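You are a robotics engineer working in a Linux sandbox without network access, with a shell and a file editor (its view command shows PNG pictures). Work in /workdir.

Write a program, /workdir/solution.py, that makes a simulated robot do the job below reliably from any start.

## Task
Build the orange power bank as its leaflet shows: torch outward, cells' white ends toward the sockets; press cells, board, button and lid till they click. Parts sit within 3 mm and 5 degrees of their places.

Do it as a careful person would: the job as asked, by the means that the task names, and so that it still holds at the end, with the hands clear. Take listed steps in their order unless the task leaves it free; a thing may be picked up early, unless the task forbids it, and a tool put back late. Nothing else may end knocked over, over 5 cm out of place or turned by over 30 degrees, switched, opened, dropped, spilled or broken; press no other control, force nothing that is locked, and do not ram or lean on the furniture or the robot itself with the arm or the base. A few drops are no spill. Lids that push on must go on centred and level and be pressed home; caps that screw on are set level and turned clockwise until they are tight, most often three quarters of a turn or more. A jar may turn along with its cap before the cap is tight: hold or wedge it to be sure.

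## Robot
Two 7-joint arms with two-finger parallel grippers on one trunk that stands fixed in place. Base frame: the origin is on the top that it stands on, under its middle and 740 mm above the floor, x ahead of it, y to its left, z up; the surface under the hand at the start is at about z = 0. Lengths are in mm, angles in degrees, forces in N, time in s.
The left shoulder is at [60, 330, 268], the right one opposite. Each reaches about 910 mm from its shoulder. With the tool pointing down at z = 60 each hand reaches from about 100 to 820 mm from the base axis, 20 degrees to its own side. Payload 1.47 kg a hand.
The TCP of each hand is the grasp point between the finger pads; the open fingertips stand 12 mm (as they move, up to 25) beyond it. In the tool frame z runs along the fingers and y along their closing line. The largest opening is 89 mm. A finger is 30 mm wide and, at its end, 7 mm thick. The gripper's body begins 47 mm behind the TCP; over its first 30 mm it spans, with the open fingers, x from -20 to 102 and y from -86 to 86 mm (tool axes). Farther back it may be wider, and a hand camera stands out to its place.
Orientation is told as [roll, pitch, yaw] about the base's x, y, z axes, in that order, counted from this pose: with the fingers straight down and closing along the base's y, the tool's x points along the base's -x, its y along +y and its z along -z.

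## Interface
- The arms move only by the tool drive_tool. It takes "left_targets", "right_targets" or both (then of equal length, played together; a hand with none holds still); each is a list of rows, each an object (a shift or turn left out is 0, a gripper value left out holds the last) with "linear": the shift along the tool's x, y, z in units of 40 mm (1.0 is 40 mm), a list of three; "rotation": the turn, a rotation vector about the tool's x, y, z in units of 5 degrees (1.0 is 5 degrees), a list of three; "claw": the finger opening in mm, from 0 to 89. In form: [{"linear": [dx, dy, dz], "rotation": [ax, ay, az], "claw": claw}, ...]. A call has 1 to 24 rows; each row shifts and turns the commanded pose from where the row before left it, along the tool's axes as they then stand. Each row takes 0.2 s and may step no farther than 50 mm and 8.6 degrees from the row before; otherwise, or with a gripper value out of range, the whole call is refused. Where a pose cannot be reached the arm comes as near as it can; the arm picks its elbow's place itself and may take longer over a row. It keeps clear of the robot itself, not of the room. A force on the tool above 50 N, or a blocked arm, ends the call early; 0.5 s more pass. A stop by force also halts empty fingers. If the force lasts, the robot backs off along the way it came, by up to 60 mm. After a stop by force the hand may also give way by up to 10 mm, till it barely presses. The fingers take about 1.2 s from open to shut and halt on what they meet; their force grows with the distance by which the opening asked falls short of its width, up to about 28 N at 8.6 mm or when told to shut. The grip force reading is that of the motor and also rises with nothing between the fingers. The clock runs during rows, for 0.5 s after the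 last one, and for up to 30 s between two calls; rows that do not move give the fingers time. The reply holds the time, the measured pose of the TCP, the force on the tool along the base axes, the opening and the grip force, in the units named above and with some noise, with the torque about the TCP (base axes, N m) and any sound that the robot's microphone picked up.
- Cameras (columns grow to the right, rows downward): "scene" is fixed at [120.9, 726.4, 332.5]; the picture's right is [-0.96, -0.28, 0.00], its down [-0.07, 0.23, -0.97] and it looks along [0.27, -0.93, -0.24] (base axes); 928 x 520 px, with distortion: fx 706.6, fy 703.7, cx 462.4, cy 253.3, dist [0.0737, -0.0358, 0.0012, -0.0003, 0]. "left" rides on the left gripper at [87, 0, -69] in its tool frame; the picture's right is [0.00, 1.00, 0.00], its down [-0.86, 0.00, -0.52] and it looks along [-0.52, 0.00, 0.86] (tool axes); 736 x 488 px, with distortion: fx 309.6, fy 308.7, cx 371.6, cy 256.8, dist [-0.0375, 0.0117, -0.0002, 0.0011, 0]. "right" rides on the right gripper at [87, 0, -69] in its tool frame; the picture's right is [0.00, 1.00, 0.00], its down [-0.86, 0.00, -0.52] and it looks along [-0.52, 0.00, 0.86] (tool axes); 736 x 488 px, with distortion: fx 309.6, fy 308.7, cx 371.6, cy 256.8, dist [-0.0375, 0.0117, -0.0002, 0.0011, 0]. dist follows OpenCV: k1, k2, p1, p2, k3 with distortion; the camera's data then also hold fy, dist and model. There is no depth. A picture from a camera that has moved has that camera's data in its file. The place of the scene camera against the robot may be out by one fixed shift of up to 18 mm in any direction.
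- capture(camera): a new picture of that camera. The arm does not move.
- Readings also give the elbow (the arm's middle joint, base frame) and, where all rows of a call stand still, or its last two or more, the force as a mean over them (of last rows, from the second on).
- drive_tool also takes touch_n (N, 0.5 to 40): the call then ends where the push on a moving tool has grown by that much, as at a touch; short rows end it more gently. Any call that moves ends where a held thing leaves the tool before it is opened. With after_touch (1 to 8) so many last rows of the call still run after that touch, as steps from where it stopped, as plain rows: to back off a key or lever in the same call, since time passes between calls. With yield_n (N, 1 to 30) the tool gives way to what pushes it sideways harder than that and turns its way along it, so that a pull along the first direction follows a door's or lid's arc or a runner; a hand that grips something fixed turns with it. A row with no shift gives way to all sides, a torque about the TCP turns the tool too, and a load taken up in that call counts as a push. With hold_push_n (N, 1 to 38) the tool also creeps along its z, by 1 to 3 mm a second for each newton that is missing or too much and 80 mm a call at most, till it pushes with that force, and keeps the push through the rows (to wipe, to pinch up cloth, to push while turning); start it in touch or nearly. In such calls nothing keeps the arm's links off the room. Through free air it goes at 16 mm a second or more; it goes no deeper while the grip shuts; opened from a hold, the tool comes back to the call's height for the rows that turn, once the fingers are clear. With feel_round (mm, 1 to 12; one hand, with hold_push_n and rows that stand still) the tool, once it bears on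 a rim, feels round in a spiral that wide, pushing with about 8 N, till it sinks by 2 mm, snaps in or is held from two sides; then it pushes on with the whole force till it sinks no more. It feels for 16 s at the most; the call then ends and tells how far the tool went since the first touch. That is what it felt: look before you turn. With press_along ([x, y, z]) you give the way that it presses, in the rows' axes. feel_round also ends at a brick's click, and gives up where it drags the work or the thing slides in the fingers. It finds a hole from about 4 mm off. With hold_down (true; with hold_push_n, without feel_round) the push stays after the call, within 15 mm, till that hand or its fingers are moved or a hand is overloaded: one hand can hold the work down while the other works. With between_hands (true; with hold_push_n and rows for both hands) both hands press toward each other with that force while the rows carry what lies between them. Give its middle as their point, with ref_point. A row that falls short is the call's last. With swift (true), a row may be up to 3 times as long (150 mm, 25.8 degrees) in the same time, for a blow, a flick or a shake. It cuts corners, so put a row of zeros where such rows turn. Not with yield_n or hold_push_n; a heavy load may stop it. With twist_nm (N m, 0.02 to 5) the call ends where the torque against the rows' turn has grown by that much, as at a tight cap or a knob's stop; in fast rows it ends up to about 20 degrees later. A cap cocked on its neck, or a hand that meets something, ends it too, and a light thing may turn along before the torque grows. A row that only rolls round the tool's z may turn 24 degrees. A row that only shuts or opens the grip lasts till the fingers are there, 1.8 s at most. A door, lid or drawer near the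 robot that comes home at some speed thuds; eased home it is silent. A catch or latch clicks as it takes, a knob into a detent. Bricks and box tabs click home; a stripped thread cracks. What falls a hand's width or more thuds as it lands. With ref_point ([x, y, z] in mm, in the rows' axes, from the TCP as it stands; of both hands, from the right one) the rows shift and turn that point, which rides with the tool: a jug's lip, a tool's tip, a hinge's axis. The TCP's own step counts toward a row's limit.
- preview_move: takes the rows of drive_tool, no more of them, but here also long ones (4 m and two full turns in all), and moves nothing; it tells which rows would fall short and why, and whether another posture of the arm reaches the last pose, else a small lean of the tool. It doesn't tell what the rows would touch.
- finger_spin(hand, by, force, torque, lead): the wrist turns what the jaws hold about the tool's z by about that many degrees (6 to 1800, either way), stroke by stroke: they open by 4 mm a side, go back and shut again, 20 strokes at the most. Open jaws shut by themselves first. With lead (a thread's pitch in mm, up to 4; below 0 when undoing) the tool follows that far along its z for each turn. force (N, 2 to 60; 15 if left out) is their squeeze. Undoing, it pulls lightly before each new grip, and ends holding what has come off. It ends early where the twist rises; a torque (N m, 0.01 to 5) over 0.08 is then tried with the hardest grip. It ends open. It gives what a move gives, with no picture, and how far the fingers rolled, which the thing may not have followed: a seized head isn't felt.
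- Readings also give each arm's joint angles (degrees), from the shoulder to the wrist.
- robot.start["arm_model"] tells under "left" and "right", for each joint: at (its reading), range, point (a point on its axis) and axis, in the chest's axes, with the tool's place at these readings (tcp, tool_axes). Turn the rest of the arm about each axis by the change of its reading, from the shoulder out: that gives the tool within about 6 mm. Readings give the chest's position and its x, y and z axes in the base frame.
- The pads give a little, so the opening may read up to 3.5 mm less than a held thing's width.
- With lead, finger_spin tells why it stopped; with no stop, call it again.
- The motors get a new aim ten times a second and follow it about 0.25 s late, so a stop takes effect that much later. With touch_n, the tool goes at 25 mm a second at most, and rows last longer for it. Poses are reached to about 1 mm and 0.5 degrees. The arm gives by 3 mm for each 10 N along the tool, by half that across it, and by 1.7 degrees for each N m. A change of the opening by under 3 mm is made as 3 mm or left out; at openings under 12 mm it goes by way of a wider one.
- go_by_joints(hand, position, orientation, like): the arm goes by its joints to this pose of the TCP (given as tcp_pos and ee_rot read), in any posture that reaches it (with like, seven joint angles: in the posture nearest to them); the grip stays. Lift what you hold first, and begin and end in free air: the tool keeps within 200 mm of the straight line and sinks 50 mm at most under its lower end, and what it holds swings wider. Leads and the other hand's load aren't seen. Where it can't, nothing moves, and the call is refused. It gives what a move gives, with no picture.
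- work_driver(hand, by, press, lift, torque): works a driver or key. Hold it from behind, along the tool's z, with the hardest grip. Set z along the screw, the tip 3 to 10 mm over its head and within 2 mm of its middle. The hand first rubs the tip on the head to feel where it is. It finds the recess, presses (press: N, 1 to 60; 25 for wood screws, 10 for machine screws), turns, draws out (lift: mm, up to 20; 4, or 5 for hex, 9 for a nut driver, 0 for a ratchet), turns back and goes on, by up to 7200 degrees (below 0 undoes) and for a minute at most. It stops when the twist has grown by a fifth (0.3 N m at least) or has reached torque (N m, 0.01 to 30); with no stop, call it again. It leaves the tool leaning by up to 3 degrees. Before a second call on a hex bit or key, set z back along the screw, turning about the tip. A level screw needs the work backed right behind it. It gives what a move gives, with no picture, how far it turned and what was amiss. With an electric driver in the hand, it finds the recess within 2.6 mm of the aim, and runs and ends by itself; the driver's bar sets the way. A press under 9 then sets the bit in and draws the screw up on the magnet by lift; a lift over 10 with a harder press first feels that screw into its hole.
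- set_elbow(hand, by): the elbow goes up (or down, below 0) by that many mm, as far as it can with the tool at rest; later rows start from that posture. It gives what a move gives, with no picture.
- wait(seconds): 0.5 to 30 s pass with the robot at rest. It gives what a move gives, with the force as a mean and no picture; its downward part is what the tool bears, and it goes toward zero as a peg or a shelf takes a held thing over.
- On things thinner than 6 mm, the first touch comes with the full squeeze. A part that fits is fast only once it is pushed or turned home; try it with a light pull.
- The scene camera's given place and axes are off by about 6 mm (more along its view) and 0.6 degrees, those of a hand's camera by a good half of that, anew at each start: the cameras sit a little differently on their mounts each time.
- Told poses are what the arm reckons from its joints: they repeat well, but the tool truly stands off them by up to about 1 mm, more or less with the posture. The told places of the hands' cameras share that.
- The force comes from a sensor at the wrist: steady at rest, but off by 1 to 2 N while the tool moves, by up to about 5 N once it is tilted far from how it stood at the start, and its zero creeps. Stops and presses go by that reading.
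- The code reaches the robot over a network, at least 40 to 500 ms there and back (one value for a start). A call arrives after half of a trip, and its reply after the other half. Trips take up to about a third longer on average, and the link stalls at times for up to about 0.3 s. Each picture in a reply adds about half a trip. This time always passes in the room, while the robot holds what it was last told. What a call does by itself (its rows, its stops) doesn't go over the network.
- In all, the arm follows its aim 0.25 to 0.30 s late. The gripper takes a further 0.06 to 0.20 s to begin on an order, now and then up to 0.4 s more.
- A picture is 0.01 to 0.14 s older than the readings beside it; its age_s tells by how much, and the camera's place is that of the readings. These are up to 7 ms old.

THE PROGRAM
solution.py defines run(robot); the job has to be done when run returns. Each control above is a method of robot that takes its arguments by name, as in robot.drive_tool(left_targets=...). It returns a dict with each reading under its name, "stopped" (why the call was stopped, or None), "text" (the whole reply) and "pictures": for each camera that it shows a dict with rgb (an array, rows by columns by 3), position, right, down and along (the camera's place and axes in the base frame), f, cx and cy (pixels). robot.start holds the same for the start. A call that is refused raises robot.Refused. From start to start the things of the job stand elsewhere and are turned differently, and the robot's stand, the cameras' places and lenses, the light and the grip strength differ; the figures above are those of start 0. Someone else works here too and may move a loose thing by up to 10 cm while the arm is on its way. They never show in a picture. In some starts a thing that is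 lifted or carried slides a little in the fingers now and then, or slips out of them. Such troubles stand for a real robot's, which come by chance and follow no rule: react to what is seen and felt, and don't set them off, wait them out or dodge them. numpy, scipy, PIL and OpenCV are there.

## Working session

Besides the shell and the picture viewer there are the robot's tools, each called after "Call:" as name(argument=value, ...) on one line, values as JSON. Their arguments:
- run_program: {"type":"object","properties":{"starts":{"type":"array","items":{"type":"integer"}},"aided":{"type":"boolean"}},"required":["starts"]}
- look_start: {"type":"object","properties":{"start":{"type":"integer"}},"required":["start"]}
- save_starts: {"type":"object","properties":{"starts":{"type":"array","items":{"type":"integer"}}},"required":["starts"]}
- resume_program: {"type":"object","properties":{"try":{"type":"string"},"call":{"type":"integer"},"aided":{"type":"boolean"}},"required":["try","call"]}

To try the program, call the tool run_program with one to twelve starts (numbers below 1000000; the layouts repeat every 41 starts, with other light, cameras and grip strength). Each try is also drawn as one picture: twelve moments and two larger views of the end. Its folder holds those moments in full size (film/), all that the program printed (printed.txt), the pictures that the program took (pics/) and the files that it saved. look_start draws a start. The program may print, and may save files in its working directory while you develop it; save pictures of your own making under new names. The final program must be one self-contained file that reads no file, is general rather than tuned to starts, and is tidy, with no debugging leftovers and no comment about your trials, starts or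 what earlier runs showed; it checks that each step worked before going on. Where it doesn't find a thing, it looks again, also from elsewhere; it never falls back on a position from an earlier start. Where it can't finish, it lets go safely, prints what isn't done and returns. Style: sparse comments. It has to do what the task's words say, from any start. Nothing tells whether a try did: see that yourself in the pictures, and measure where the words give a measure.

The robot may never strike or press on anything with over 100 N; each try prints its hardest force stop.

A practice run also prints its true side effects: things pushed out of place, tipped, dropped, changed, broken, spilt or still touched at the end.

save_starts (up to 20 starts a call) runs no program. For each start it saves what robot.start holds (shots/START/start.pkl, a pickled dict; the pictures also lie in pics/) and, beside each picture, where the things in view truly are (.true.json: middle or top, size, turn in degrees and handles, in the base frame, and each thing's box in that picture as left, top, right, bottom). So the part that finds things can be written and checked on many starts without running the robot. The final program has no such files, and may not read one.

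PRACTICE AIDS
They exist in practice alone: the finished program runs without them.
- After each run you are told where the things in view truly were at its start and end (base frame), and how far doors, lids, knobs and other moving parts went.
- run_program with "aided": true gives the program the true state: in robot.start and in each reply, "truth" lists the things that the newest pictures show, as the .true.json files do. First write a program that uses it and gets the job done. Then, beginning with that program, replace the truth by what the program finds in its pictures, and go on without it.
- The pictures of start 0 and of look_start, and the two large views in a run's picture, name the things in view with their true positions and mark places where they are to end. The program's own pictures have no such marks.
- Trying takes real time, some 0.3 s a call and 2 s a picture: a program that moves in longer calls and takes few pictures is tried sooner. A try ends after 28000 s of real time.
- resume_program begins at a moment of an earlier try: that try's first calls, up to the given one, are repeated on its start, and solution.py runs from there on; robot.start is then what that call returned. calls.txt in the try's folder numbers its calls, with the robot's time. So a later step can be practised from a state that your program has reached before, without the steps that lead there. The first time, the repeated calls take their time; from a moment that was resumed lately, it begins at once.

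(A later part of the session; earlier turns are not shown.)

View /tmp/b.png

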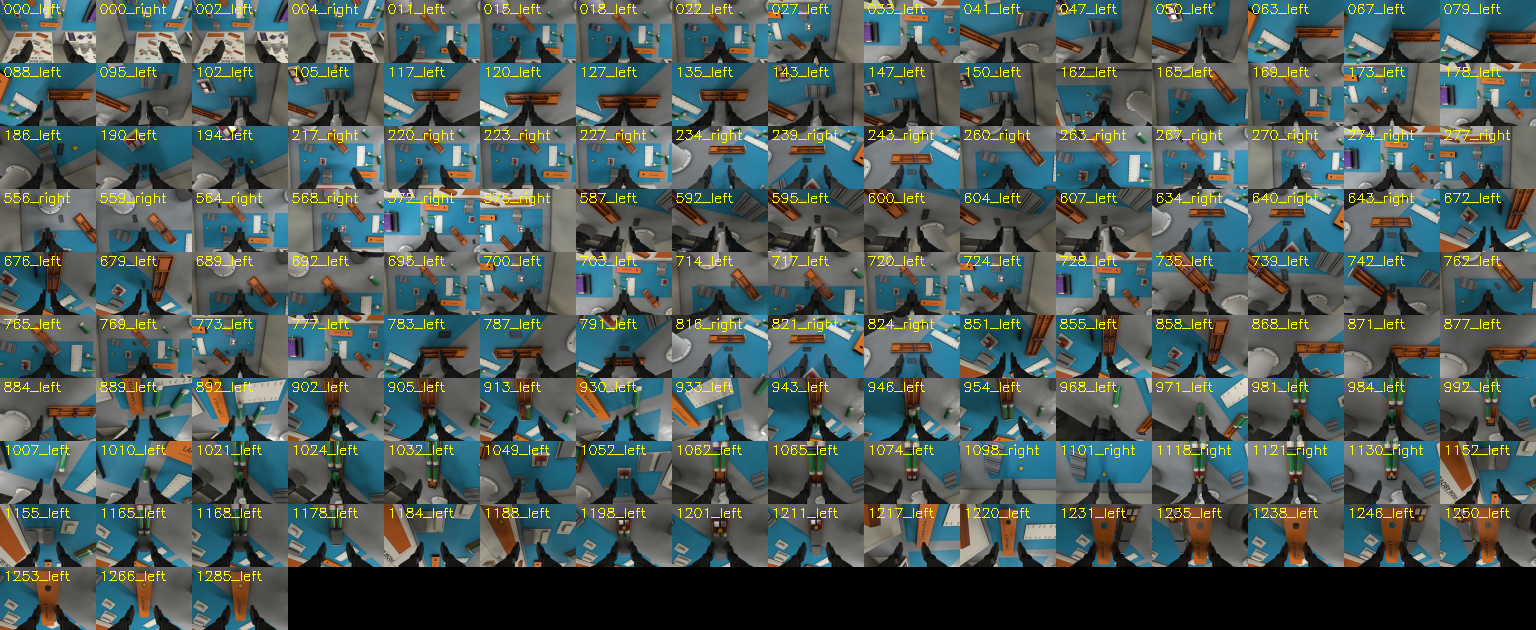

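```bash
cd /workdir; ls; wc -l src/*.py; cat src/e_find.py
```

```text
__pycache__
dev
final.sh
mk.sh
pics
runs
shots
solution.py
src
src_076
src_082
start0
   390 src/a_kin.py
   142 src/b_arms.py
   286 src/c_see.py
   252 src/d_parts.py
   309 src/e_find.py
   859 src/f_job.py
    11 src/g_run.py
  2249 total


# ---------------------------------------------------------------- finding

def level_grid(z, x, y, step):
    return np.stack(np.meshgrid(np.arange(*x, step), np.arange(*y, step), [z], indexing="ij"), -1)[:, :, 0]


def beneath(thing, points, margin):
    """Whether points lie straight over or under a thing, grown by the margin."""
    points = apply(inv(thing.pose), np.asarray(points) * [1, 1, 0] - 20 * UP)
    return thing.shape.hides(1e5 * thing.pose[2, :3], points, margin)


def contrast(a, b, paint):
    return ramp(norm(a - b) / (np.minimum(a, b).mean(-1) + 40), *((0.05, 0.14) if paint == "foam" else (0.12, 0.3)))


def on_plane(shot, z, x, y, step):
    """Points of a level grid and the colours seen there."""
    points = level_grid(z, x, y, step)
    seen = shot.shows(points.reshape(-1, 3)).reshape(points.shape[:2])
    return points, shot.colours(shot.pixels(points)) * seen[..., None]


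def evenly_lit(shot):
    """A copy of the picture, scaled by how bright the mat shows in it."""
    shot, colours = copy.copy(shot), shot.rgb[::4, ::4]
    mat = colours[likeness(colours, "mat") > 0.8]
    if len(mat) > 300:
        shot.rgb = shot.rgb * np.float32(90 / np.median(mat.mean(1)))
    return shot


def mat_corner(shots):
    """The far right corner of the work mat."""
    mat = 0
    for shot in shots:
        points, colours = on_plane(shot, 0, (100, 640), (-1000, 100), 3)
        mat = np.maximum(mat, likeness(colours, "mat"))
    labels, _ = ndimage.label(ndimage.binary_opening(mat > 0.5, iterations=2))
    found = points[(labels > 0) & (np.bincount(labels.ravel())[labels] > 600)]
    if not len(found):
        raise Missing("the work mat is not to be seen")
    return np.percentile(found[:, 0], 99.5), np.percentile(found[:, 1], 0.3)


PATCHES = {
    "shell": [("orange", (-84, 84, 12), (-17, 17, 3), 7)],
    "lid": [("orange", (-84, 40, 8), (-17, 17, 3), 15), ("black", (60.5, 65.5, 2), (-2.5, 2.5, 2), 15)],
    "torch plate": [("chalk", (0, 0, 1), (-16, 16, 4), z) for z in (14, 18)],
    "contact plate": [("blue", (0, 0, 1), (-16, 16, 4), z) for z in (14, 18)],
    "socket plate": [("soot", (0, 0, 1), (-16, 16, 4), z) for z in (14, 18)],
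    "cell": [("green", (-27, 16, 6), (-4, 4, 2), 3), ("white", (25, 29, 2), (-4, 4, 2), 3)],
    "board": [("red", (-13, -3, 2), (-16, -7, 2), 1.5), ("red", (-3, -3, 1), (-16, 16, 4), 1.5), ("grey", (4, 11, 2), (-9, 9, 2), 8)],
    "button": [("yellow", (-3, 3, 2), (-3, 3, 2), z) for z in (4, 11)],
    "pad": [("foam", (-26, 26, 4), (-14, 14, 3), 3)],
    "lying torch plate": [("chalk", (-7, 7, 3), (s * 9, s * 17, 2), 2.5) for s in SIDES] + [("yellow", (1.5, 4.5, 2), (-1.5, 1.5, 2), 2.5)],
    "prone torch plate": [("chalk", (-7, 7, 3), (-17, 17, 7), 2.5)],
    "lying contact plate": [("blue", (-8, -5, 2), (-17, 17, 5), 2.5), ("blue", (-1, 7, 3), (-3, 3, 2), 2.5)],
    "lying socket plate": [("soot", (x, x, 1), (-17, 17, 5), 2.5) for x in (-8, -5, 7.5)],
    "prone board": [("red", (-11, 13, 5), (-16, 16, 5), 8.2)],
    "lying button": [("yellow", (-4, 4, 3), (-3, 3, 2), 8)],
    "cell rest": [("white", (-22, 22, 3), (-65, 65, 5), 4)],
    "pad rest": [("grey", (-28, 28, 4), (-45, 45, 6), 8)],
}


class Pattern:
    """What a thing, with others on it, shows from above: painted spots, and spots astride its outline."""

    def __init__(self, things):
        self.spots, self.paints = np.zeros((0, 3)), np.zeros(0, str)
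        for thing in things:
            bare = ~beneath(thing, self.spots, 1.0)
            rows = [(paint, (x, y, z)) for paint, xs, ys, z in PATCHES[thing.kind] for x in np.linspace(*xs) for y in np.linspace(*ys)]
            self.spots = np.vstack([self.spots[bare], apply(thing.pose, [p for _, p in rows])])
            self.paints = np.r_[self.paints[bare], [paint for paint, _ in rows]]
        counts = np.array([np.sum(self.paints == paint) for paint in self.paints])
        self.weights = counts ** -0.6 / np.sum(counts ** -0.6)
        self.paint = PATCHES[things[0].kind][0][0]
        corners = apply(things[0].pose, things[0].shape.corners)
        low, high = corners.min(0), corners.max(0)
        self.half, middle = (high - low)[:2] / 2, (high + low)[:2] / 2
        ways = [(u, s) for s in SIDES for u in (-0.7, -0.25, 0.25, 0.7)]
        ways = np.array(ways + [way[::-1] for way in ways])
        outward = np.where(np.abs(ways) == 1, ways, 0)
        edge = middle + ways * self.half
        self.top = np.median(self.spots[self.paints == self.paint, 2])
        self.hub_paint = self.paints[np.argmin(norm(self.spots[:, :2] - middle))]
        self.hub_top = np.median(self.spots[self.paints == self.hub_paint, 2])
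        self.rim = np.vstack([np.c_[edge + outward * out, np.full(len(edge), z)]
                              for out, z in ((-np.minimum(3, self.half), self.top), (4, high[2]), (4, low[2]))])

    def painted(self, colours):
        """How well each spot's colour goes with its paint."""
        out = np.zeros(colours.shape[:-1])
        for paint in set(self.paints):
            out[..., self.paints == paint] = likeness(colours[..., self.paints == paint, :], paint)
        return out

    def match(self, shots, pose):
        points = apply(pose, self.spots)
        weights = np.array([self.weights * shot.shows(points) for shot in shots])
        painted = self.painted(np.array([shot.colours(shot.pixels(points)[None])[0] for shot in shots]))
        return (weights * painted).sum() / (weights.sum() + 0.03)


def lens_glow(shots, pose):
    """How yellow the torch plate's outer face shows where its lens belongs."""
    spots = apply(pose, [(-1.6, y, z) for y in (-2, 2) for z in (12, 15)])
    colours = [shot.colours(shot.pixels(spots)[None])[0].mean(0) for shot in shots if apply(inv(pose), shot.camera[:3, 3])[0] < -20]
    return max([((r + g) / 2 - b) / (r + g + b + 30) for r, g, b in colours], default=0.05)


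class Chart:
    """Pictures from well above the table, searched for the things of the job."""

    def __init__(self, shots, room):
        self.shots, self.room = [evenly_lit(shot) for shot in shots], room
        self.x, self.y = (30, room.front + 25), (room.mat_right - 70, room.mat_right + 700)
        self.open, self.grounds = [], []
        for shot in self.shots:
            self.open.append(ndimage.binary_erosion(on_plane(shot, 10, self.x, self.y, 5)[1].any(2), iterations=2, border_value=1))
            small = cv2.resize(np.minimum(shot.rgb, 255).astype(np.uint8), None, fx=0.25, fy=0.25, interpolation=cv2.INTER_AREA)
            self.grounds.append(cv2.resize(cv2.medianBlur(small, 41), tuple(shot.size.tolist())).astype(np.float32))

    def views(self, points):
        """For each picture: the points' colours, the ground's colours there, and how much they count."""
        i, j = (np.clip(np.rint((points[..., k] - span[0]) / 5), 0, self.open[0].shape[k] - 1).astype(int) for k, span in enumerate((self.x, self.y)))
        for shot, clear, ground in zip(self.shots, self.open, self.grounds):
            uv = shot.pixels(points).astype(np.float32)
            yield shot.colours(uv), sample(ground, uv), clear[i, j] * (350 / norm(points - shot.camera[:3, 3])) ** 4

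    def shade(self, pose):
        points = apply(pose, level_grid(0, (-18, 19), (-3, 4), 3))
        sums = np.sum([((colours.mean(-1) * weight).sum(), weight.sum()) for colours, _, weight in self.views(points)], 0)
        return sums[0] / (sums[1] + 1e-3)

    def gap(self):
        """The middle of the largest patch of the table that no picture shows well, if there is one."""
        points = level_grid(10, (70, self.room.front), self.room.mat_right + np.array([-20, 640]), 10)
        blank = sum(weight for _, _, weight in self.views(points)) < 0.25
        for thing in FIXTURES:
            blank &= norm(points[..., :2] - thing.pose[:2, 3]) > 110
        depth = ndimage.distance_transform_edt(blank)
        return points[np.unravel_index(np.argmax(depth), depth.shape)][:2] if depth.max() > 2 else None

    def seeds(self, pattern, step):
        points = level_grid(pattern.hub_top, self.x, self.y, step)
        votes, total = 0, 1e-3
        for colours, ground, weight in self.views(points):
            votes = votes + weight * likeness(colours, pattern.hub_paint) * contrast(colours, ground, pattern.hub_paint)
            total = total + weight
        near = ndimage.binary_dilation(votes / total > 0.45, iterations=1 + int(0.5 * pattern.half.min() / step))
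        return points[near]

    def scores(self, pattern, places):
        """How well a pattern goes with the pictures at each (x, y, yaw)."""
        n = len(pattern.spots)
        points = np.vstack([pattern.spots, pattern.rim]) @ np.swapaxes(turn_about(2, places[:, 2]), 1, 2) + (places * [1, 1, 0])[:, None]
        sums = np.zeros((4, len(places)))
        for colours, _, weight in self.views(points.astype(np.float32)):
            painted = pattern.painted(colours[:, :n])
            inner, *outer = np.split(colours[:, n:], 3, 1)
            edged = np.maximum(*(contrast(inner, o, pattern.paint) for o in outer)) * np.maximum(likeness(inner, pattern.paint), 0.5)
            w, v = weight[:, :n] * pattern.weights, np.min(np.split(weight[:, n:], 3, 1), 0) / edged.shape[1]
            sums += [(w * painted).sum(1), w.sum(1), (v * edged).sum(1), v.sum(1)]
        return sums[0] / (sums[1] + 0.03) * sums[2] / (sums[3] + 0.03)

    def candidates(self, pattern, count, others, supports=None, near=None):
        """The best few poses for a pattern, apart from each other and from other things, with their scores."""
        def remoteness(places):
            return 0 if near is None else np.minimum(norm(places[:, :2] - near), 250) / 1200

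        step = np.clip(pattern.half.min() / 3.5, 2, 6)
        turn = min(45, np.degrees(2 * step / pattern.half.max()))
        seeds = self.seeds(pattern, step)
        for thing in others:
            seeds = seeds[~beneath(thing, seeds, 0.5 * pattern.half.min() + 2)]
        if supports:
            seeds = seeds[np.any([beneath(thing, seeds, pattern.half.max()) for thing in supports], 0)]
        places = np.array([(x, y, yaw) for x, y, _ in seeds for yaw in np.arange(0, 360, turn)]).reshape(-1, 3)
        scores = np.concatenate([self.scores(pattern, places[i:i + 4000]) for i in range(0, len(places), 4000)] + [[]]) - remoteness(places)
        nearby = np.array(list(itertools.product((0, -1, 1, -2, 2), repeat=3))) * [step, step, turn] / 4
        found = []
        while len(found) < count and len(scores) and scores.max() > 0.2:
            tries = places[np.argmax(scores)] + nearby
            finer = self.scores(pattern, tries) - remoteness(tries)
            x, y, yaw = tries[np.argmax(finer)]
            found.append((finer.max(), flat(x, y, 0, yaw)))
            inside = np.abs(apply(inv(found[-1][1]), places * [1, 1, 0])[:, :2])
            scores[(inside < pattern.half + max(0.7 * pattern.half.min(), 6)).all(1)] = 0
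        return found

    def measure(self, kind, guess, cover=(), doubt=3):
        sigma = (doubt, doubt, 0.25 if kind == "cell" else 0.1, 0.02, 0.02, {"button": 0.02, "cell": 4}.get(kind, doubt))
        blinds = [Thing(thing.kind, guess @ thing.pose) for thing in cover]
        return fit([(shot.among(blinds), SHAPES[kind]) for shot in self.shots], guess, sigma)

    def find(self, kind, stance, others, count=1, cover=(), least=0.42):
        """Up to so many things of a kind that stand in this way; cover gives parts that stand on or by it."""
        pattern = Pattern([Thing(kind, stance)] + [Thing(thing.kind, stance @ thing.pose) for thing in cover])
        found = []
        for score, place in self.candidates(pattern, count + 1, others) if count else ():
            guesses = [place @ stance @ turn for turn in [np.eye(4)] + MISTAKES.get(kind, [])]
            pose, share = max((self.measure(kind, guess, cover) for guess in guesses), key=lambda f: f[1])
            self.note("find", kind, score, share, pose)
            if min(score, share) > least:
                found.append((score + share, Thing(kind, pose)))
        return [thing for _, thing in sorted(found, key=lambda f: -f[0])[:count]]

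    def confirm(self, kind, guess):
        """The thing, if it is about there."""
        pose, share = self.measure(kind, guess)
        score = self.scores(Pattern([Thing(kind, flat(0, 0, pose[2, 3]))]), np.array([[*pose[:2, 3], yaw_of(pose)]]))[0]
        self.note("confirm", kind, score, share, pose)
        return [Thing(kind, pose)] if score > 0.3 and share > 0.35 else []

    def follow(self, thing):
        """The pose of a rest that may have been pushed a little."""
        cover = RESTING_PADS if thing.kind == "pad rest" else ()
        fits = [self.measure(thing.kind, thing.pose, cover)]
        if fits[0][1] < 0.6:
            fits += [self.measure(thing.kind, thing.pose @ flat(x, y), cover, 6) for x, y in itertools.product((0, -14, 14, -28, 28), repeat=2)]
        pose, share = max(fits, key=lambda f: f[1])
        self.note("confirm", thing.kind, fits[0][1], share, pose)
        return pose if share > 0.6 else thing.pose

    def settle(self, thing, others):
        """Fits a guessed thing to the pictures and tells how well it suits them."""
        views = [(shot, thing.shape) for shot in self.shots]
        for shift in (3, 1.5):
            thing.pose, share = fit(views, thing.pose, thing.play(shift, shift if thing.stray else 0.3, 1.3 * shift))
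        pattern = Pattern([Thing(thing.kind, np.eye(4))])
        free = np.all([t.shape.distance(apply(inv(t.pose) @ thing.pose, pattern.spots)) > -0.5 for t in others], 0)
        return share * pattern.match(self.shots, thing.pose) * free.mean()

    def hunt(self, part, last, things, wrong, slots, least):
        """A part that may lie anyhow, also on other things, or be at one of these slots; wrong are (thing, doubt) for earlier finds."""
        def rated(thing, bonus=0.0):
            merit = self.settle(thing, things)
            doubt = sum(weight for t, weight in wrong if t.kind == thing.kind and norm((thing.pose - t.pose)[:2, 3]) < 8)
            doubt += 0.2 * (thing.pose[0, 3] > self.room.front) + norm((thing.pose - last)[:2, 3]) / 2500
            known = any(t.part == part and norm((thing.pose - t.pose)[:3, 3] / [9, 9, 2]) < 1 for t in things)
            self.note("hunt", thing.kind, bonus, merit, thing.pose)
            return [(merit + bonus - doubt, merit, thing)] * int(merit > least and not known)

        guesses, alike = [], FIXTURES + [thing for thing in things if thing.part == part]
        for kind in [part] + [kind for kind in FALLEN if FALLEN[kind].part == part and kind in PATCHES]:
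            stances = [(z, flat(0, 0, z + RESTING.get(kind, 0))) for z in ((0, 4, 12) if kind in SLOTS else (0, 6, 12, 20))]
            for z, stance in stances + [(0, ON_END)] * (kind in SLOTS):
                found = self.candidates(Pattern([Thing(kind, stance)]), 3, alike if z else FIXTURES + things, things if z > 4 else None, last[:2, 3])
                for score, place in found:
                    turned = kind in SLOTS and place[:2, 0] @ last[:2, 0] < 0
                    guesses.append((score, Thing(kind, place @ flat(0, 0, 0, 180 * turned) @ stance, kind not in SLOTS or z > 4)))
        found = [f for pose in slots for y in (-4, 4) for f in rated(Thing(part, pose @ flat(0, y), part not in SLOTS), 0.12)]
        found += [f for _, thing in sorted(guesses, key=lambda guess: -guess[0])[:12] for f in rated(thing)]
        for _, merit, thing in sorted(found, key=lambda f: -f[0])[:1]:
            if merit < 0.7 and thing.kind not in SLOTS:
                found += [f for pose in leanings(thing) for f in rated(Thing(thing.kind, pose, True), -0.04)]
            for yaw in range(0, 180, 30) if part == "button" else ():
                found += rated(Thing("lying button", flat(*thing.grounded(thing.pose)[:3, 3], yaw), True))
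        return [Thing(thing.kind, thing.grounded(thing.pose), True) for _, _, thing in sorted(found, key=lambda f: -f[0])[:1]]


def leanings(thing):
    """Poses in which a thing leans steeply, with its top about where it is now."""
    top = np.array([0, 0, thing.shape.corners[:, 2].max()])
    for axis, side in itertools.product((0,) if thing.kind == "lid" else (1,) if thing.part in ("cell", "button") else (0, 1), SIDES):
        pose = flat(*apply(thing.pose, top), yaw_of(thing.pose)) @ frame(rot=turn_about(axis, 28 * side)) @ frame(-top)
        yield raised(pose, max(0, -apply(pose, thing.shape.corners)[:, 2].min()))


def find_shell(chart, last, fitted):
    """The shell, or None. A fit at the place where it was last seen counts as a find like any other."""
    found = chart.find("shell", flat(0, 0), FIXTURES, cover=fitted, least=0.6 - 0.025 * len(fitted))
    fits = [chart.measure("shell", thing.pose, fitted) for thing in found + ([last] if last else [])]
    pose, share = max(fits, key=lambda f: f[1], default=(None, 0))
    return Thing("shell", pose) if found or share > 0.75 else None


def find_as_laid_out(chart, shell, wanted, rests):
    """The loose parts among those wanted. Brings the rests, kept by their kind, up to date."""
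    loose = chart.find("lid", flat(0, 0), FIXTURES + [shell], wanted["lid"], least=0.5)

    def taken(*kinds):
        return FIXTURES + [shell] + loose + [rests[kind] for kind in kinds if kind in rests]

    rests.update((thing.kind, thing) for thing in chart.find("cell rest", flat(0, 0), taken(), least=0.7))
    loose += chart.find("cell", flat(0, 0, CELL_RADIUS + 1), taken(), wanted["cell"])
    plates = [kind for kind in RACK if wanted[kind]]
    for kind in [kind for kind in ("contact plate", "socket plate") if kind in plates][:1]:
        beside = [Thing(k, inv(RACK[kind]) @ RACK[k]) for k in plates if k != kind]
        for plate in chart.find(kind, flat(0, 0, 4), taken(), cover=beside):
            turned = not beside and "plate rest" in rests and rests["plate rest"].pose[:2, 0] @ plate.pose[:2, 0] < 0
            rests["plate rest"] = Thing("plate rest", plate.pose @ flat(0, 0, 0, 180 * turned) @ inv(RACK[kind]))
    for kind in plates if "plate rest" in rests else ():
        loose += chart.confirm(kind, rests["plate rest"].pose @ RACK[kind])
    for board in chart.find("board", flat(0, 0, 13), taken("plate rest"), wanted["board"]):
        rests["board rest"] = Thing("board rest", board.pose @ flat(-0.8, 0, -13))
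        loose.append(board)
    loose += chart.find("button", flat(0, 0), taken("plate rest"), wanted["button"])
    for rest in chart.find("pad rest", flat(0, 0), taken("plate rest", "cell rest", "board rest"), min(wanted["pad"], 1), RESTING_PADS, 0.52):
        rests["pad rest"] = rest
        for pad in (rest.pose @ pad.pose for pad in RESTING_PADS):
            if chart.shade(raised(pad, 3)) < 0.89 * chart.shade(raised(rest.pose, 3)):
                loose.append(Thing("pad", chart.measure("pad", pad)[0]))
    return loose
```

```bash
cd /workdir; cat src/f_job.py | head -420
```

```text
# ---------------------------------------------------------------- the job

HOVER = 42.0
ROCKING = 4.0
SURVEYS = [(340, [(290, 320), (290, 120), (320, 520)]), (270, [(200, 480), (370, 400), (200, 250), (370, 170)])]
SQUEEZE = {"pad": 4.5}
SIDE_VIEWS = [(-55, 42), (-25, 45), (10, 45), (-55, 0), (35, 0)]
LID_VIEWS = [(-10, 80), (-45, 76), (25, 76), (-10, 68), (-70, 68), (50, 68)]
Reach = collections.namedtuple("Reach", "cost pose posture opening lift")
NO_REACH = Reach(np.inf, None, None, None, None)
Plan = collections.namedtuple("Plan", "cost hand thing grasp pick put")


def finger_room(tool, opening, things, heights=(0, 5, 10, 16)):
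    """The least gap that the fingers keep to the table and to these things as they come down to a pose."""
    fingers = finger_shape(round(opening))
    points = apply(tool @ FINGER_SEAT, np.vstack([fingers.points[::2], fingers.hull[-32:]]))
    gap = points[:, 2].min()
    balls = BALLS[BALLS[:, 0] == 7]
    points = np.vstack([points + h * UP for h in heights] + [apply(tool, balls[:, 1:4])])
    radii = np.r_[np.zeros(len(points) - len(balls)), balls[:, 4] + 2]
    for thing in things:
        if norm(thing.pose[:2, 3] - tool[:2, 3]) < 240:
            gap = min(gap, (thing.shape.distance(apply(inv(thing.pose), points)) - radii).min())
    return gap


def least_lift(kind, tool, opening, things):
    """How far over its place a part has to be let go so that the fingers can open."""
    lifts = np.arange(0, {"cell": 13.5, "pad": 6}.get(kind, 2.5), 0.5)
    return next((h for h in lifts if finger_room(raised(tool, h), opening, things, (0, 3)) > 0.3), np.inf)


def rear_of(thing, pose):
    return apply(pose, thing.shape.corners)[:, 0].min()


def level(pose):
    return flat(*pose[:3, 3], yaw_of(pose))


class Builder(Arms):
    def __init__(self, robot):
        super().__init__(robot)
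        self.mount = {}
        self.hand = "left"
        self.shell = None
        self.todo = list(STEPS)
        self.loose, self.fitted, self.rests = [], [], {}
        self.lost, self.misread, self.barred = {}, [], []
        self.stale, self.settled = True, False
        self.clicks_before, self.fumbles, self.pad_alarms = 0, 0, 0

    def built(self):
        return [Thing(thing.kind, self.shell.pose @ thing.pose) for thing in self.fitted]

    def around(self, but=None):
        things = self.loose + list(self.rests.values()) + FIXTURES + [self.shell]
        return [thing for thing in things + (self.built() if but is not self.shell else []) if thing is not but]

    def clicked(self):
        return self.clicks > self.clicks_before

    def held(self, shot):
        return [Thing(self.load.thing.kind, shot.tool @ self.load.offset)] if self.load else []

    # ------------------------------------------------------------ looking

    def look(self, hand):
        self.read(self.robot.wait(seconds=0.5))
        picture = self.robot.capture(camera=hand)["pictures"][hand]
        shot = Shot(picture, self.pose(hand)[:3, 3], self.width(hand), self.mount.get(hand, NOMINAL_MOUNT))
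        shot.blinds = [(finger_shape(round(shot.opening)), shot.tool @ FINGER_SEAT, 1.0)]
        return shot

    def find_room(self):
        """Places the room by the work mat, as the hands see it from where they stand or from higher up."""
        for _ in range(3):
            with contextlib.suppress(Missing):
                return Room(np.array(mat_corner([self.look(hand) for hand in HANDS])) - [6, 0])
            for hand in HANDS:
                self.line(hand, raised(self.aim[hand], 30))
        raise Trouble("the work mat is not to be seen")

    def calibrate(self, hand):
        """Finds how the camera sits on the hand from where it sees the fingers."""
        views = []
        for opening in (89, 50, 15):
            self.claw(hand, opening)
            shot = self.look(hand)
            shot.camera, shot.blinds = NOMINAL_MOUNT, []
            views.append((shot, finger_shape(shot.opening)))
        seat, _ = fit(views, FINGER_SEAT, [4, 3, 4, 0.4, 0.4, 0.4])
        seat, share = fit(views, seat, [1, 1, 1, 0.3, 0.3, 0.3], False)
        self.note("calibrated", hand, share, untwist(inv(FINGER_SEAT) @ seat))
        if share < 0.6:
            raise Trouble("the %s camera does not see its fingers" % hand)
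        self.mount[hand] = FINGER_SEAT @ inv(seat) @ NOMINAL_MOUNT

    def view_from(self, x, y, height, hands=HANDS):
        """Pictures (one, or none if it is out of reach) from over this point of the table."""
        options = []
        for hand in [self.load.hand] if self.load else hands:
            for yaw, lean in itertools.product((0, 180, 90, -90), (28, 16)):
                tool = down(0, 0, 0, yaw) @ frame(rot=turn_about(1, lean))
                camera = tool @ NOMINAL_MOUNT
                tool[:3, 3] = np.array([x, y, 0]) + camera[:3, 2] * height / camera[2, 2] - camera[:3, 3]
                cost, chain = choose_posture(self.room, hand, [tool], PARKED[other(hand)], self.bulk(hand), self.joints(hand), 4.0)
                if chain:
                    options.append((cost + 30 * (hand != self.hand) + 30 * (yaw % 180 != 0) - lean, hand, chain[0]))
        for _, hand, posture in sorted(options, key=lambda option: option[0])[:3]:
            try:
                self.go(hand, posture)
            except Barred:
                continue
            if not self.load:
                self.claw(hand, 0)
            shot = self.look(hand)
            return [shot.among(FIXTURES + self.held(shot), 2.0)]
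        return []

    def wanted(self):
        """The parts still to be fitted that are not in a hand."""
        return collections.Counter(kind for kind, _ in self.todo) - collections.Counter([self.load.thing.part] if self.load else [])

    def lacking(self):
        return self.wanted() - collections.Counter(thing.part for thing in self.loose)

    def survey(self):
        """Looks the table over for the shell and for the parts that are still to be fitted."""
        self.rise(self.hand)
        shots = []
        for part, side in itertools.product(set(self.lost) & set(self.wanted()), SIDES):
            shots += self.view_from(self.lost[part][0, 3], self.lost[part][1, 3] + 60 * side, 220)
        for height, spots in SURVEYS:
            for x, y in spots:
                shots += self.view_from(x, self.room.mat_right + y, height)
            for _ in range(2):
                gap = Chart(shots, self.room).gap()
                shots += [] if gap is None else self.view_from(min(gap[0], self.room.front - 110), gap[1], height)
            if self.shell is None:
                self.room = Room(np.array(mat_corner(shots)) - [5, 0])
            shell = find_shell(Chart(shots, self.room), self.shell, self.fitted)
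            if shell and not np.any([shot.shows(apply(shell.pose, shell.shape.corners[:8])) for shot in shots], 0).all():
                shots += self.view_from(*shell.pose[:2, 3], height)
                shell = find_shell(Chart(shots, self.room), self.shell, self.fitted)
            self.shell = shell or self.shell
            if self.shell:
                self.take_stock(Chart(shots, self.room), thorough=height == SURVEYS[-1][0])
            self.note("stock", len(shots), int(bool(shell)), dict(self.lacking()))
            if shell and not self.lacking():
                break
        if self.shell is None:
            raise Missing("the shell is not to be seen")
        self.stale = False

    def take_stock(self, chart, thorough):
        """Brings the poses of the loose parts and of the rests up to date."""
        wanted = self.wanted() - collections.Counter({part: 2 for part in self.lost if part not in ("cell", "lid")})
        self.loose = find_as_laid_out(chart, self.shell, wanted, self.rests)
        for thing in self.loose:
            thing.stray = thing.part in self.lost
        for rest in self.rests.values() if self.lost else ():
            rest.pose = chart.follow(rest)
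        for part in list(self.lacking().elements()):
            seats = [self.shell.pose @ seat for kind, seat in self.todo if kind == part]
            slots = []
            if part == "pad":
                slots = [seat @ flat(x, y) for seat in seats for x, y in ((0, 0), (0, -12), (0, 12), (-8, 0), (8, 0))]
                slots += [rest.pose @ pad.pose for rest in self.rests.values() if rest.kind == "pad rest" for pad in RESTING_PADS]
            elif part in RACK:
                slots = seats + [rest.pose @ RACK[part] for rest in self.rests.values() if rest.kind == "plate rest"]
            if thorough or part in self.lost:
                self.loose += chart.hunt(part, self.lost.get(part, self.shell.pose), self.around(), self.misread, slots,
                                         0.14 if thorough else 0.25)

    def side_looks(self, hand, shifts, count):
        """Pictures from beside the place where the hand hovers, one from each side at most."""
        home, posture, shots = self.aim[hand], self.joints(hand), {}
        ahead = unit(np.cross(home[:3, 1], -UP))
        for (along, across), side in itertools.product(shifts, SIDES):
            if len(shots) < count and side not in shots:
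                if self.glide(hand, frame(along * ahead + side * across * np.cross(-UP, ahead)) @ home):
                    shots[side] = self.look(hand)
                self.travel(hand, posture)
        return list(shots.values())

    def sight(self, hand, thing):
        """Measures a loose part from the hovering hand."""
        shots = self.side_looks(hand, SIDE_VIEWS, 1 + (thing.part in SLOTS or thing.stray)) + [self.look(hand)]
        shots = [shot.among(self.around(thing) + (self.built() if thing is self.shell else [])) for shot in shots]
        sigma = thing.play(3, 2 if thing.kind == "cell" or thing.stray else 1.5, 3)
        views = [(shot, thing.shape) for shot in shots]
        pose, share = fit(views, thing.pose, sigma)
        self.note("sight", thing.kind, thing.pose, pose, share)
        rivals = []
        if thing.kind == "torch plate":
            self.note("lens", "", lens_glow(shots, pose), lens_glow(shots, pose @ HALF_TURN))
            rivals = [(pose @ HALF_TURN, lens_glow(shots, pose @ HALF_TURN) - lens_glow(shots, pose) - 0.08)]
        elif thing.kind == "lying button":
            misfits = [sum(outline_misfit(shot, ROUND_TOPPED, T) for shot in shots) for T in (pose, pose @ HALF_TURN)]
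            thing.sure -= misfits[0] - misfits[1]
            rivals = [(pose @ HALF_TURN, -thing.sure)]
            thing.sure = abs(thing.sure) + 0.1
            self.note("ends", thing.kind, misfits[0], misfits[1])
        elif thing.part not in ("shell", "pad", "button") and thing.kind not in SLOTS:
            pattern = Pattern([Thing(thing.kind, np.eye(4))])
            merit = share + pattern.match(shots, pose) + 0.1 * (thing.kind not in FALLEN)
            fits = [fit(views, pose @ turn, sigma) for turn in [HALF_TURN] + MISTAKES.get(thing.kind, [])]
            rivals = [(turned, rival + pattern.match(shots, turned) - merit) for turned, rival in fits if rival > 0.5]
            self.note("way", thing.kind, merit, [round(lead, 2) for _, lead in rivals])
        for turned, lead in rivals:
            if lead > 0:
                thing.pose = turned if thing.stray else level(turned)
                raise Barred("the %s lies the other way round" % thing.part)
        if share < (0.65 if thing.part == "button" else 0.5):
            raise Missing("the %s is not where it was" % thing.part)
        pose = level(pose) if thing.kind in SLOTS or (thing.kind in FALLEN and tilt_of(pose) < 3.5) else pose
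        thing.pose = thing.grounded(pose) if thing.stray else pose

    def sight_shell(self, shots, doubt, cover=()):
        """Measures the shell together with the parts that are fast in it, since its own ends are often hidden."""
        built = self.built()
        views = [(shot.among(built + self.held(shot) + list(cover), 1.0), self.shell.shape) for shot in shots]
        for thing, placed in zip(self.fitted, built):
            if len(built) > 3 and thing.kind not in ("cell", "pad"):
                others = [t for t in built if t is not placed] + [self.shell, *cover]
                shape = Shape([solid.moved(thing.pose) for solid in thing.shape.solids], 3.0)
                views += [(shot.among(others + self.held(shot), 0.4), shape) for shot in shots]
        pose, share = (fit_lengthwise if doubt > 2 else fit)(views, self.shell.pose, [doubt, doubt, 0.8, 0.1, 0.1, doubt / 2])
        self.note("shell", "", self.shell.pose, pose, share)
        if share < 0.6:
            raise Missing("the shell is not where it was")
        self.shell.pose = level(pose)

    def sight_load(self, shot):
        """Measures how the part sits between the fingers."""
        load = self.load
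        guess = shot.tool @ load.offset
        closing = np.abs(load.offset[1, :3])
        for doubt in (1.5, 4):
            pose, share = fit([(shot, load.thing.shape)], guess, doubt * np.r_[1.02 - closing, 0.03 + 1.4 * closing])
            self.note("load", load.thing.kind, guess, pose, share)
            if share > 0.65:
                if norm(apply(pose, load.thing.shape.corners) - apply(guess, load.thing.shape.corners)).max() > MANNERS[load.thing.kind].slide:
                    load.offset = inv(shot.tool) @ pose
                    self.note("slid", load.thing.kind)
                return
        if share < 0.35 and load.thing.kind not in SLOTS:
            raise Stuck("the %s sits badly in the fingers" % load.thing.kind)

    # ------------------------------------------------------------ planning

    def is_barred(self, hand, tool):
        return any(h == hand and norm(untwist(inv(T) @ tool)) < 6 for h, T in self.barred)

    def posture(self, hand, tool, opening, near):
        if self.is_barred(hand, tool):
            return np.inf, None
        cost, chain = choose_posture(self.room, hand, [raised(tool, HOVER), tool], PARKED[other(hand)], finger_balls(opening), near, 4.0)
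        return cost, chain and chain[0]

    def reach_part(self, hand, thing, grasp):
        best, things = NO_REACH, self.around(thing)
        for twin, price in twins_of(thing.kind):
            pose = thing.pose @ twin
            tool = pose @ grasp.pose
            gap, opening = max((min(finger_room(tool, w, things), 3) + w / 100, w)
                               for w in (max(grasp.width + slack, 14) for slack in ((7,) if grasp.probe else (12, 6))))
            gap = min(gap, finger_room(tool, grasp.width, things, (0,)) + 1) if thing.stray else gap
            if price < best.cost and gap > 1.2 - 0.3 * grasp.probe:
                cost, posture = self.posture(hand, tool, opening, self.joints(hand))
                cost += price + 8 * max(0, 3 - gap) + 80 * max(0, 1.2 - gap) + 120 * grasp.probe * max(0, abs(tool[2, 1]) - 0.05)
                if cost < best.cost:
                    best = Reach(cost, pose, posture, opening, 0)
        return best

    def reach_place(self, hand, places, thing, hold, width, near):
        """The easiest of some (pose, price) places for a part held with the tool at this pose in its frame."""
        best, opening, things = NO_REACH, max(width + 4.5, 12), self.around(thing)
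        for pose, price in places:
            tool = pose @ hold
            lift = least_lift(thing.kind, tool, opening, things)
            price += 3 * lift + 14 * max(0, lift - 6.5)
            if price < best.cost:
                cost, posture = self.posture(hand, raised(tool, lift), opening, near)
                if cost + price < best.cost:
                    best = Reach(cost + price, pose, posture, opening, lift)
        return best

    def seats(self, kind, seat):
        return [(self.shell.pose @ seat @ twin, price) for twin, price in twins_of(kind)[:1 if kind == "button" else None]]

    def plan(self, things, places, direct=True):
        best = Plan(np.inf, *[None] * 5)
        for grasp in sorted(grasps_of(things[0].kind), key=lambda g: g.price) if places else ():
            for hand, thing in itertools.product(HANDS, things):
                apart = self.shell.shape.distance(apply(inv(self.shell.pose) @ thing.pose, thing.shape.corners)).min()
                price = grasp.price + 15 * (hand != self.hand) + np.clip(apart, 0, 30)
                if price < best.cost and (grasp.direct or not direct):
                    pick = self.reach_part(hand, thing, grasp)
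                    if price + pick.cost < best.cost:
                        put = self.reach_place(hand, places, thing, grasp.pose, grasp.width, pick.posture)
                        if price + pick.cost + put.cost < best.cost:
                            best = Plan(price + pick.cost + put.cost, hand, thing, grasp, pick, put)
        return best

    def is_free(self, thing, pose, gap):
        outline = apply(pose, thing.shape.points[::3])
        nearest_first = sorted(self.around(thing), key=lambda t: norm((t.pose - pose)[:2, 3]))
        return (outline[:, 0].max() < self.room.front and outline[:, 1].min() > self.room.mat_right
                and all(t.shape.distance(apply(inv(t.pose), outline)).min() > gap for t in nearest_first))

    def free_spots(self, thing):
        """Places on the table where a part would lie apart from all else: roomy ones first, and of those the nearest to the shell."""
        given = []
        for gap, edge in ((24, 90), (14, 40)):
            grid = level_grid(0, (110 + edge, self.room.front - edge), self.room.mat_right + np.array([10 + edge, 640 - edge]), 15).reshape(-1, 3)
            for spot in grid[np.argsort(norm(grid - self.shell.pose[:3, 3]))]:
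                poses = [flat(*spot[:2], RESTING.get(thing.kind, 0), yaw_of(self.shell.pose) + a) for a in (0, 180, 90, 270)]
                poses = [T for T in poses if all(norm(spot - known) > 40 for known in given) and self.is_free(thing, T, gap)]
                if poses:
                    given.append(spot)
                    yield poses

    def is_handy(self, pose, limit=100):
        """Whether every seat can be reached with an upright hand if the shell stands like this."""
        for kind, seat in sorted(self.todo, key=lambda step: -abs(step[1][0, 3])):
            tools = [(hand, pose @ seat @ twin @ grasp.pose, grasp.width + 5) for hand in HANDS for grasp in grasps_of(kind)
                     for twin, _ in twins_of(kind)[:2 if kind == "pad" else 1] if grasp.direct and grasp.price == 0]
            if not any(self.posture(hand, tool, opening, None)[0] < limit for hand, tool, opening in tools):
                return False
        return True

    def is_easy(self, thing):
        return any(self.reach_part(hand, thing, grasp).cost < 90 for grasp in grasps_of(thing.kind) if grasp.direct for hand in HANDS)

    def order_lanes(self):
        """Leaves that lane of a bay for last over which the hand can lean more easily."""
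        def effort(step):
            pose = self.shell.pose @ step[1] @ frame(rot=turn_about(0, -LEAN * np.sign(step[1][1, 3])))
            return min(self.posture(hand, pose @ grasp.pose, 23, None)[0] for hand in HANDS for grasp in grasps_of("cell") if grasp.direct)

        self.todo[:2] = sorted(self.todo[:2], key=effort, reverse=True)

    # ------------------------------------------------------------ handling

    def go(self, hand, posture):
        if np.abs(self.joints(other(hand)) - PARKED[other(hand)]).max() > 6:
            self.travel(other(hand), PARKED[other(hand)])
        self.hand = hand
        self.travel(hand, posture)
        if hand not in self.mount:
            self.calibrate(hand)

    def make_ready(self, hand, opening):
        if hand not in self.mount:
            self.view_from(330, self.room.mat_right + 280, 300, [hand])
        self.claw(hand, opening)

    def hover(self, hand, posture, tool):
        try:
            self.go(hand, posture)
            if not self.open_line(hand, tool):
                raise Barred("the %s hand cannot come down there" % hand)
        except Barred:
            self.barred.append((hand, tool))
            raise

    def take(self, plan):
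        hand, thing, grasp = plan.hand, plan.thing, plan.grasp
        thing.pose = plan.pick.pose
        self.make_ready(hand, plan.pick.opening)
        self.hover(hand, plan.pick.posture, thing.pose @ grasp.pose)
        self.claw(hand, plan.pick.opening)
        seen, self.clicks_before = False, self.clicks
        try:
            self.sight(hand, thing)
            seen = True
            offset = self.grip(hand, thing, grasp, plan.pick.opening)
        except Missing:
            self.lost[thing.part] = thing.pose
            self.misread.append((thing, 0.06 if seen else 0.2))
            self.fumbles += seen
            raise
        self.fumbles = 0
        self.loose = [t for t in self.loose if t is not thing]
        self.load = Load(hand, thing, grasp, offset, self.width(hand))
        self.line(hand, raised(self.aim[hand], 18), 4)
        if self.clicked() and thing is not self.shell:
            self.line(hand, raised(self.aim[hand], -18), 3, touch_n=4)
            self.release(plan.pick.opening)
            self.loose.append(thing)
            raise Barred("the %s has clicked in as it was taken" % thing.part)
        self.line(hand, raised(self.aim[hand], HOVER - 18))

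    def grip(self, hand, thing, grasp, opening):
        """Shuts the hovering hand on a part and returns the part's pose in the tool's frame."""
        goal = thing.pose @ grasp.pose
        if thing.stray and finger_room(goal, opening, self.around(thing)) < -0.25 * grasp.probe:
            raise Barred("the fingers have no room beside the %s" % thing.part)
        self.line(hand, raised(goal, 22))
        if not self.line_up(hand, raised(goal, 0.4 * grasp.probe), (3, 0.8 if thing.kind in SLOTS else 2), 5):
            self.barred.append((hand, goal))
            self.line(hand, raised(goal, HOVER))
            raise Missing("the fingers met something on their way to the %s" % thing.part)
        growth = (tip_of(opening) - tip_of(grasp.width)) * goal[2, 2]
        if grasp.probe and self.line(hand, raised(goal, -grasp.probe - growth), 0.8, rest=1, touch_n=3):
            self.note("table", thing.kind, goal, self.pose(hand), self.force(hand))
            self.line(hand, raised(self.aim[hand], growth - 0.2), rest=1)
        offset = inv(self.pose(hand)) @ thing.pose
        offset[1, 3], offset[:3, :3] = inv(grasp.pose)[1, 3], grasp.pose[:3, :3].T
        for _ in range(3):
            if not self.drive(hand, [{"claw": max(grasp.width - SQUEEZE.get(thing.kind, 9), 0)}, {}, {}]):
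                break
        self.note("shut", thing.kind, goal, self.pose(hand), (self.width(hand), self.state[hand + "_grasp_force"], self.force(hand)))
        give = 0.7 if thing.kind != "pad" else 2 if self.state[hand + "_grasp_force"] < 8 else 4.5
        if abs(self.width(hand) - grasp.width + give) > min(2, 0.5 * grasp.width):
```

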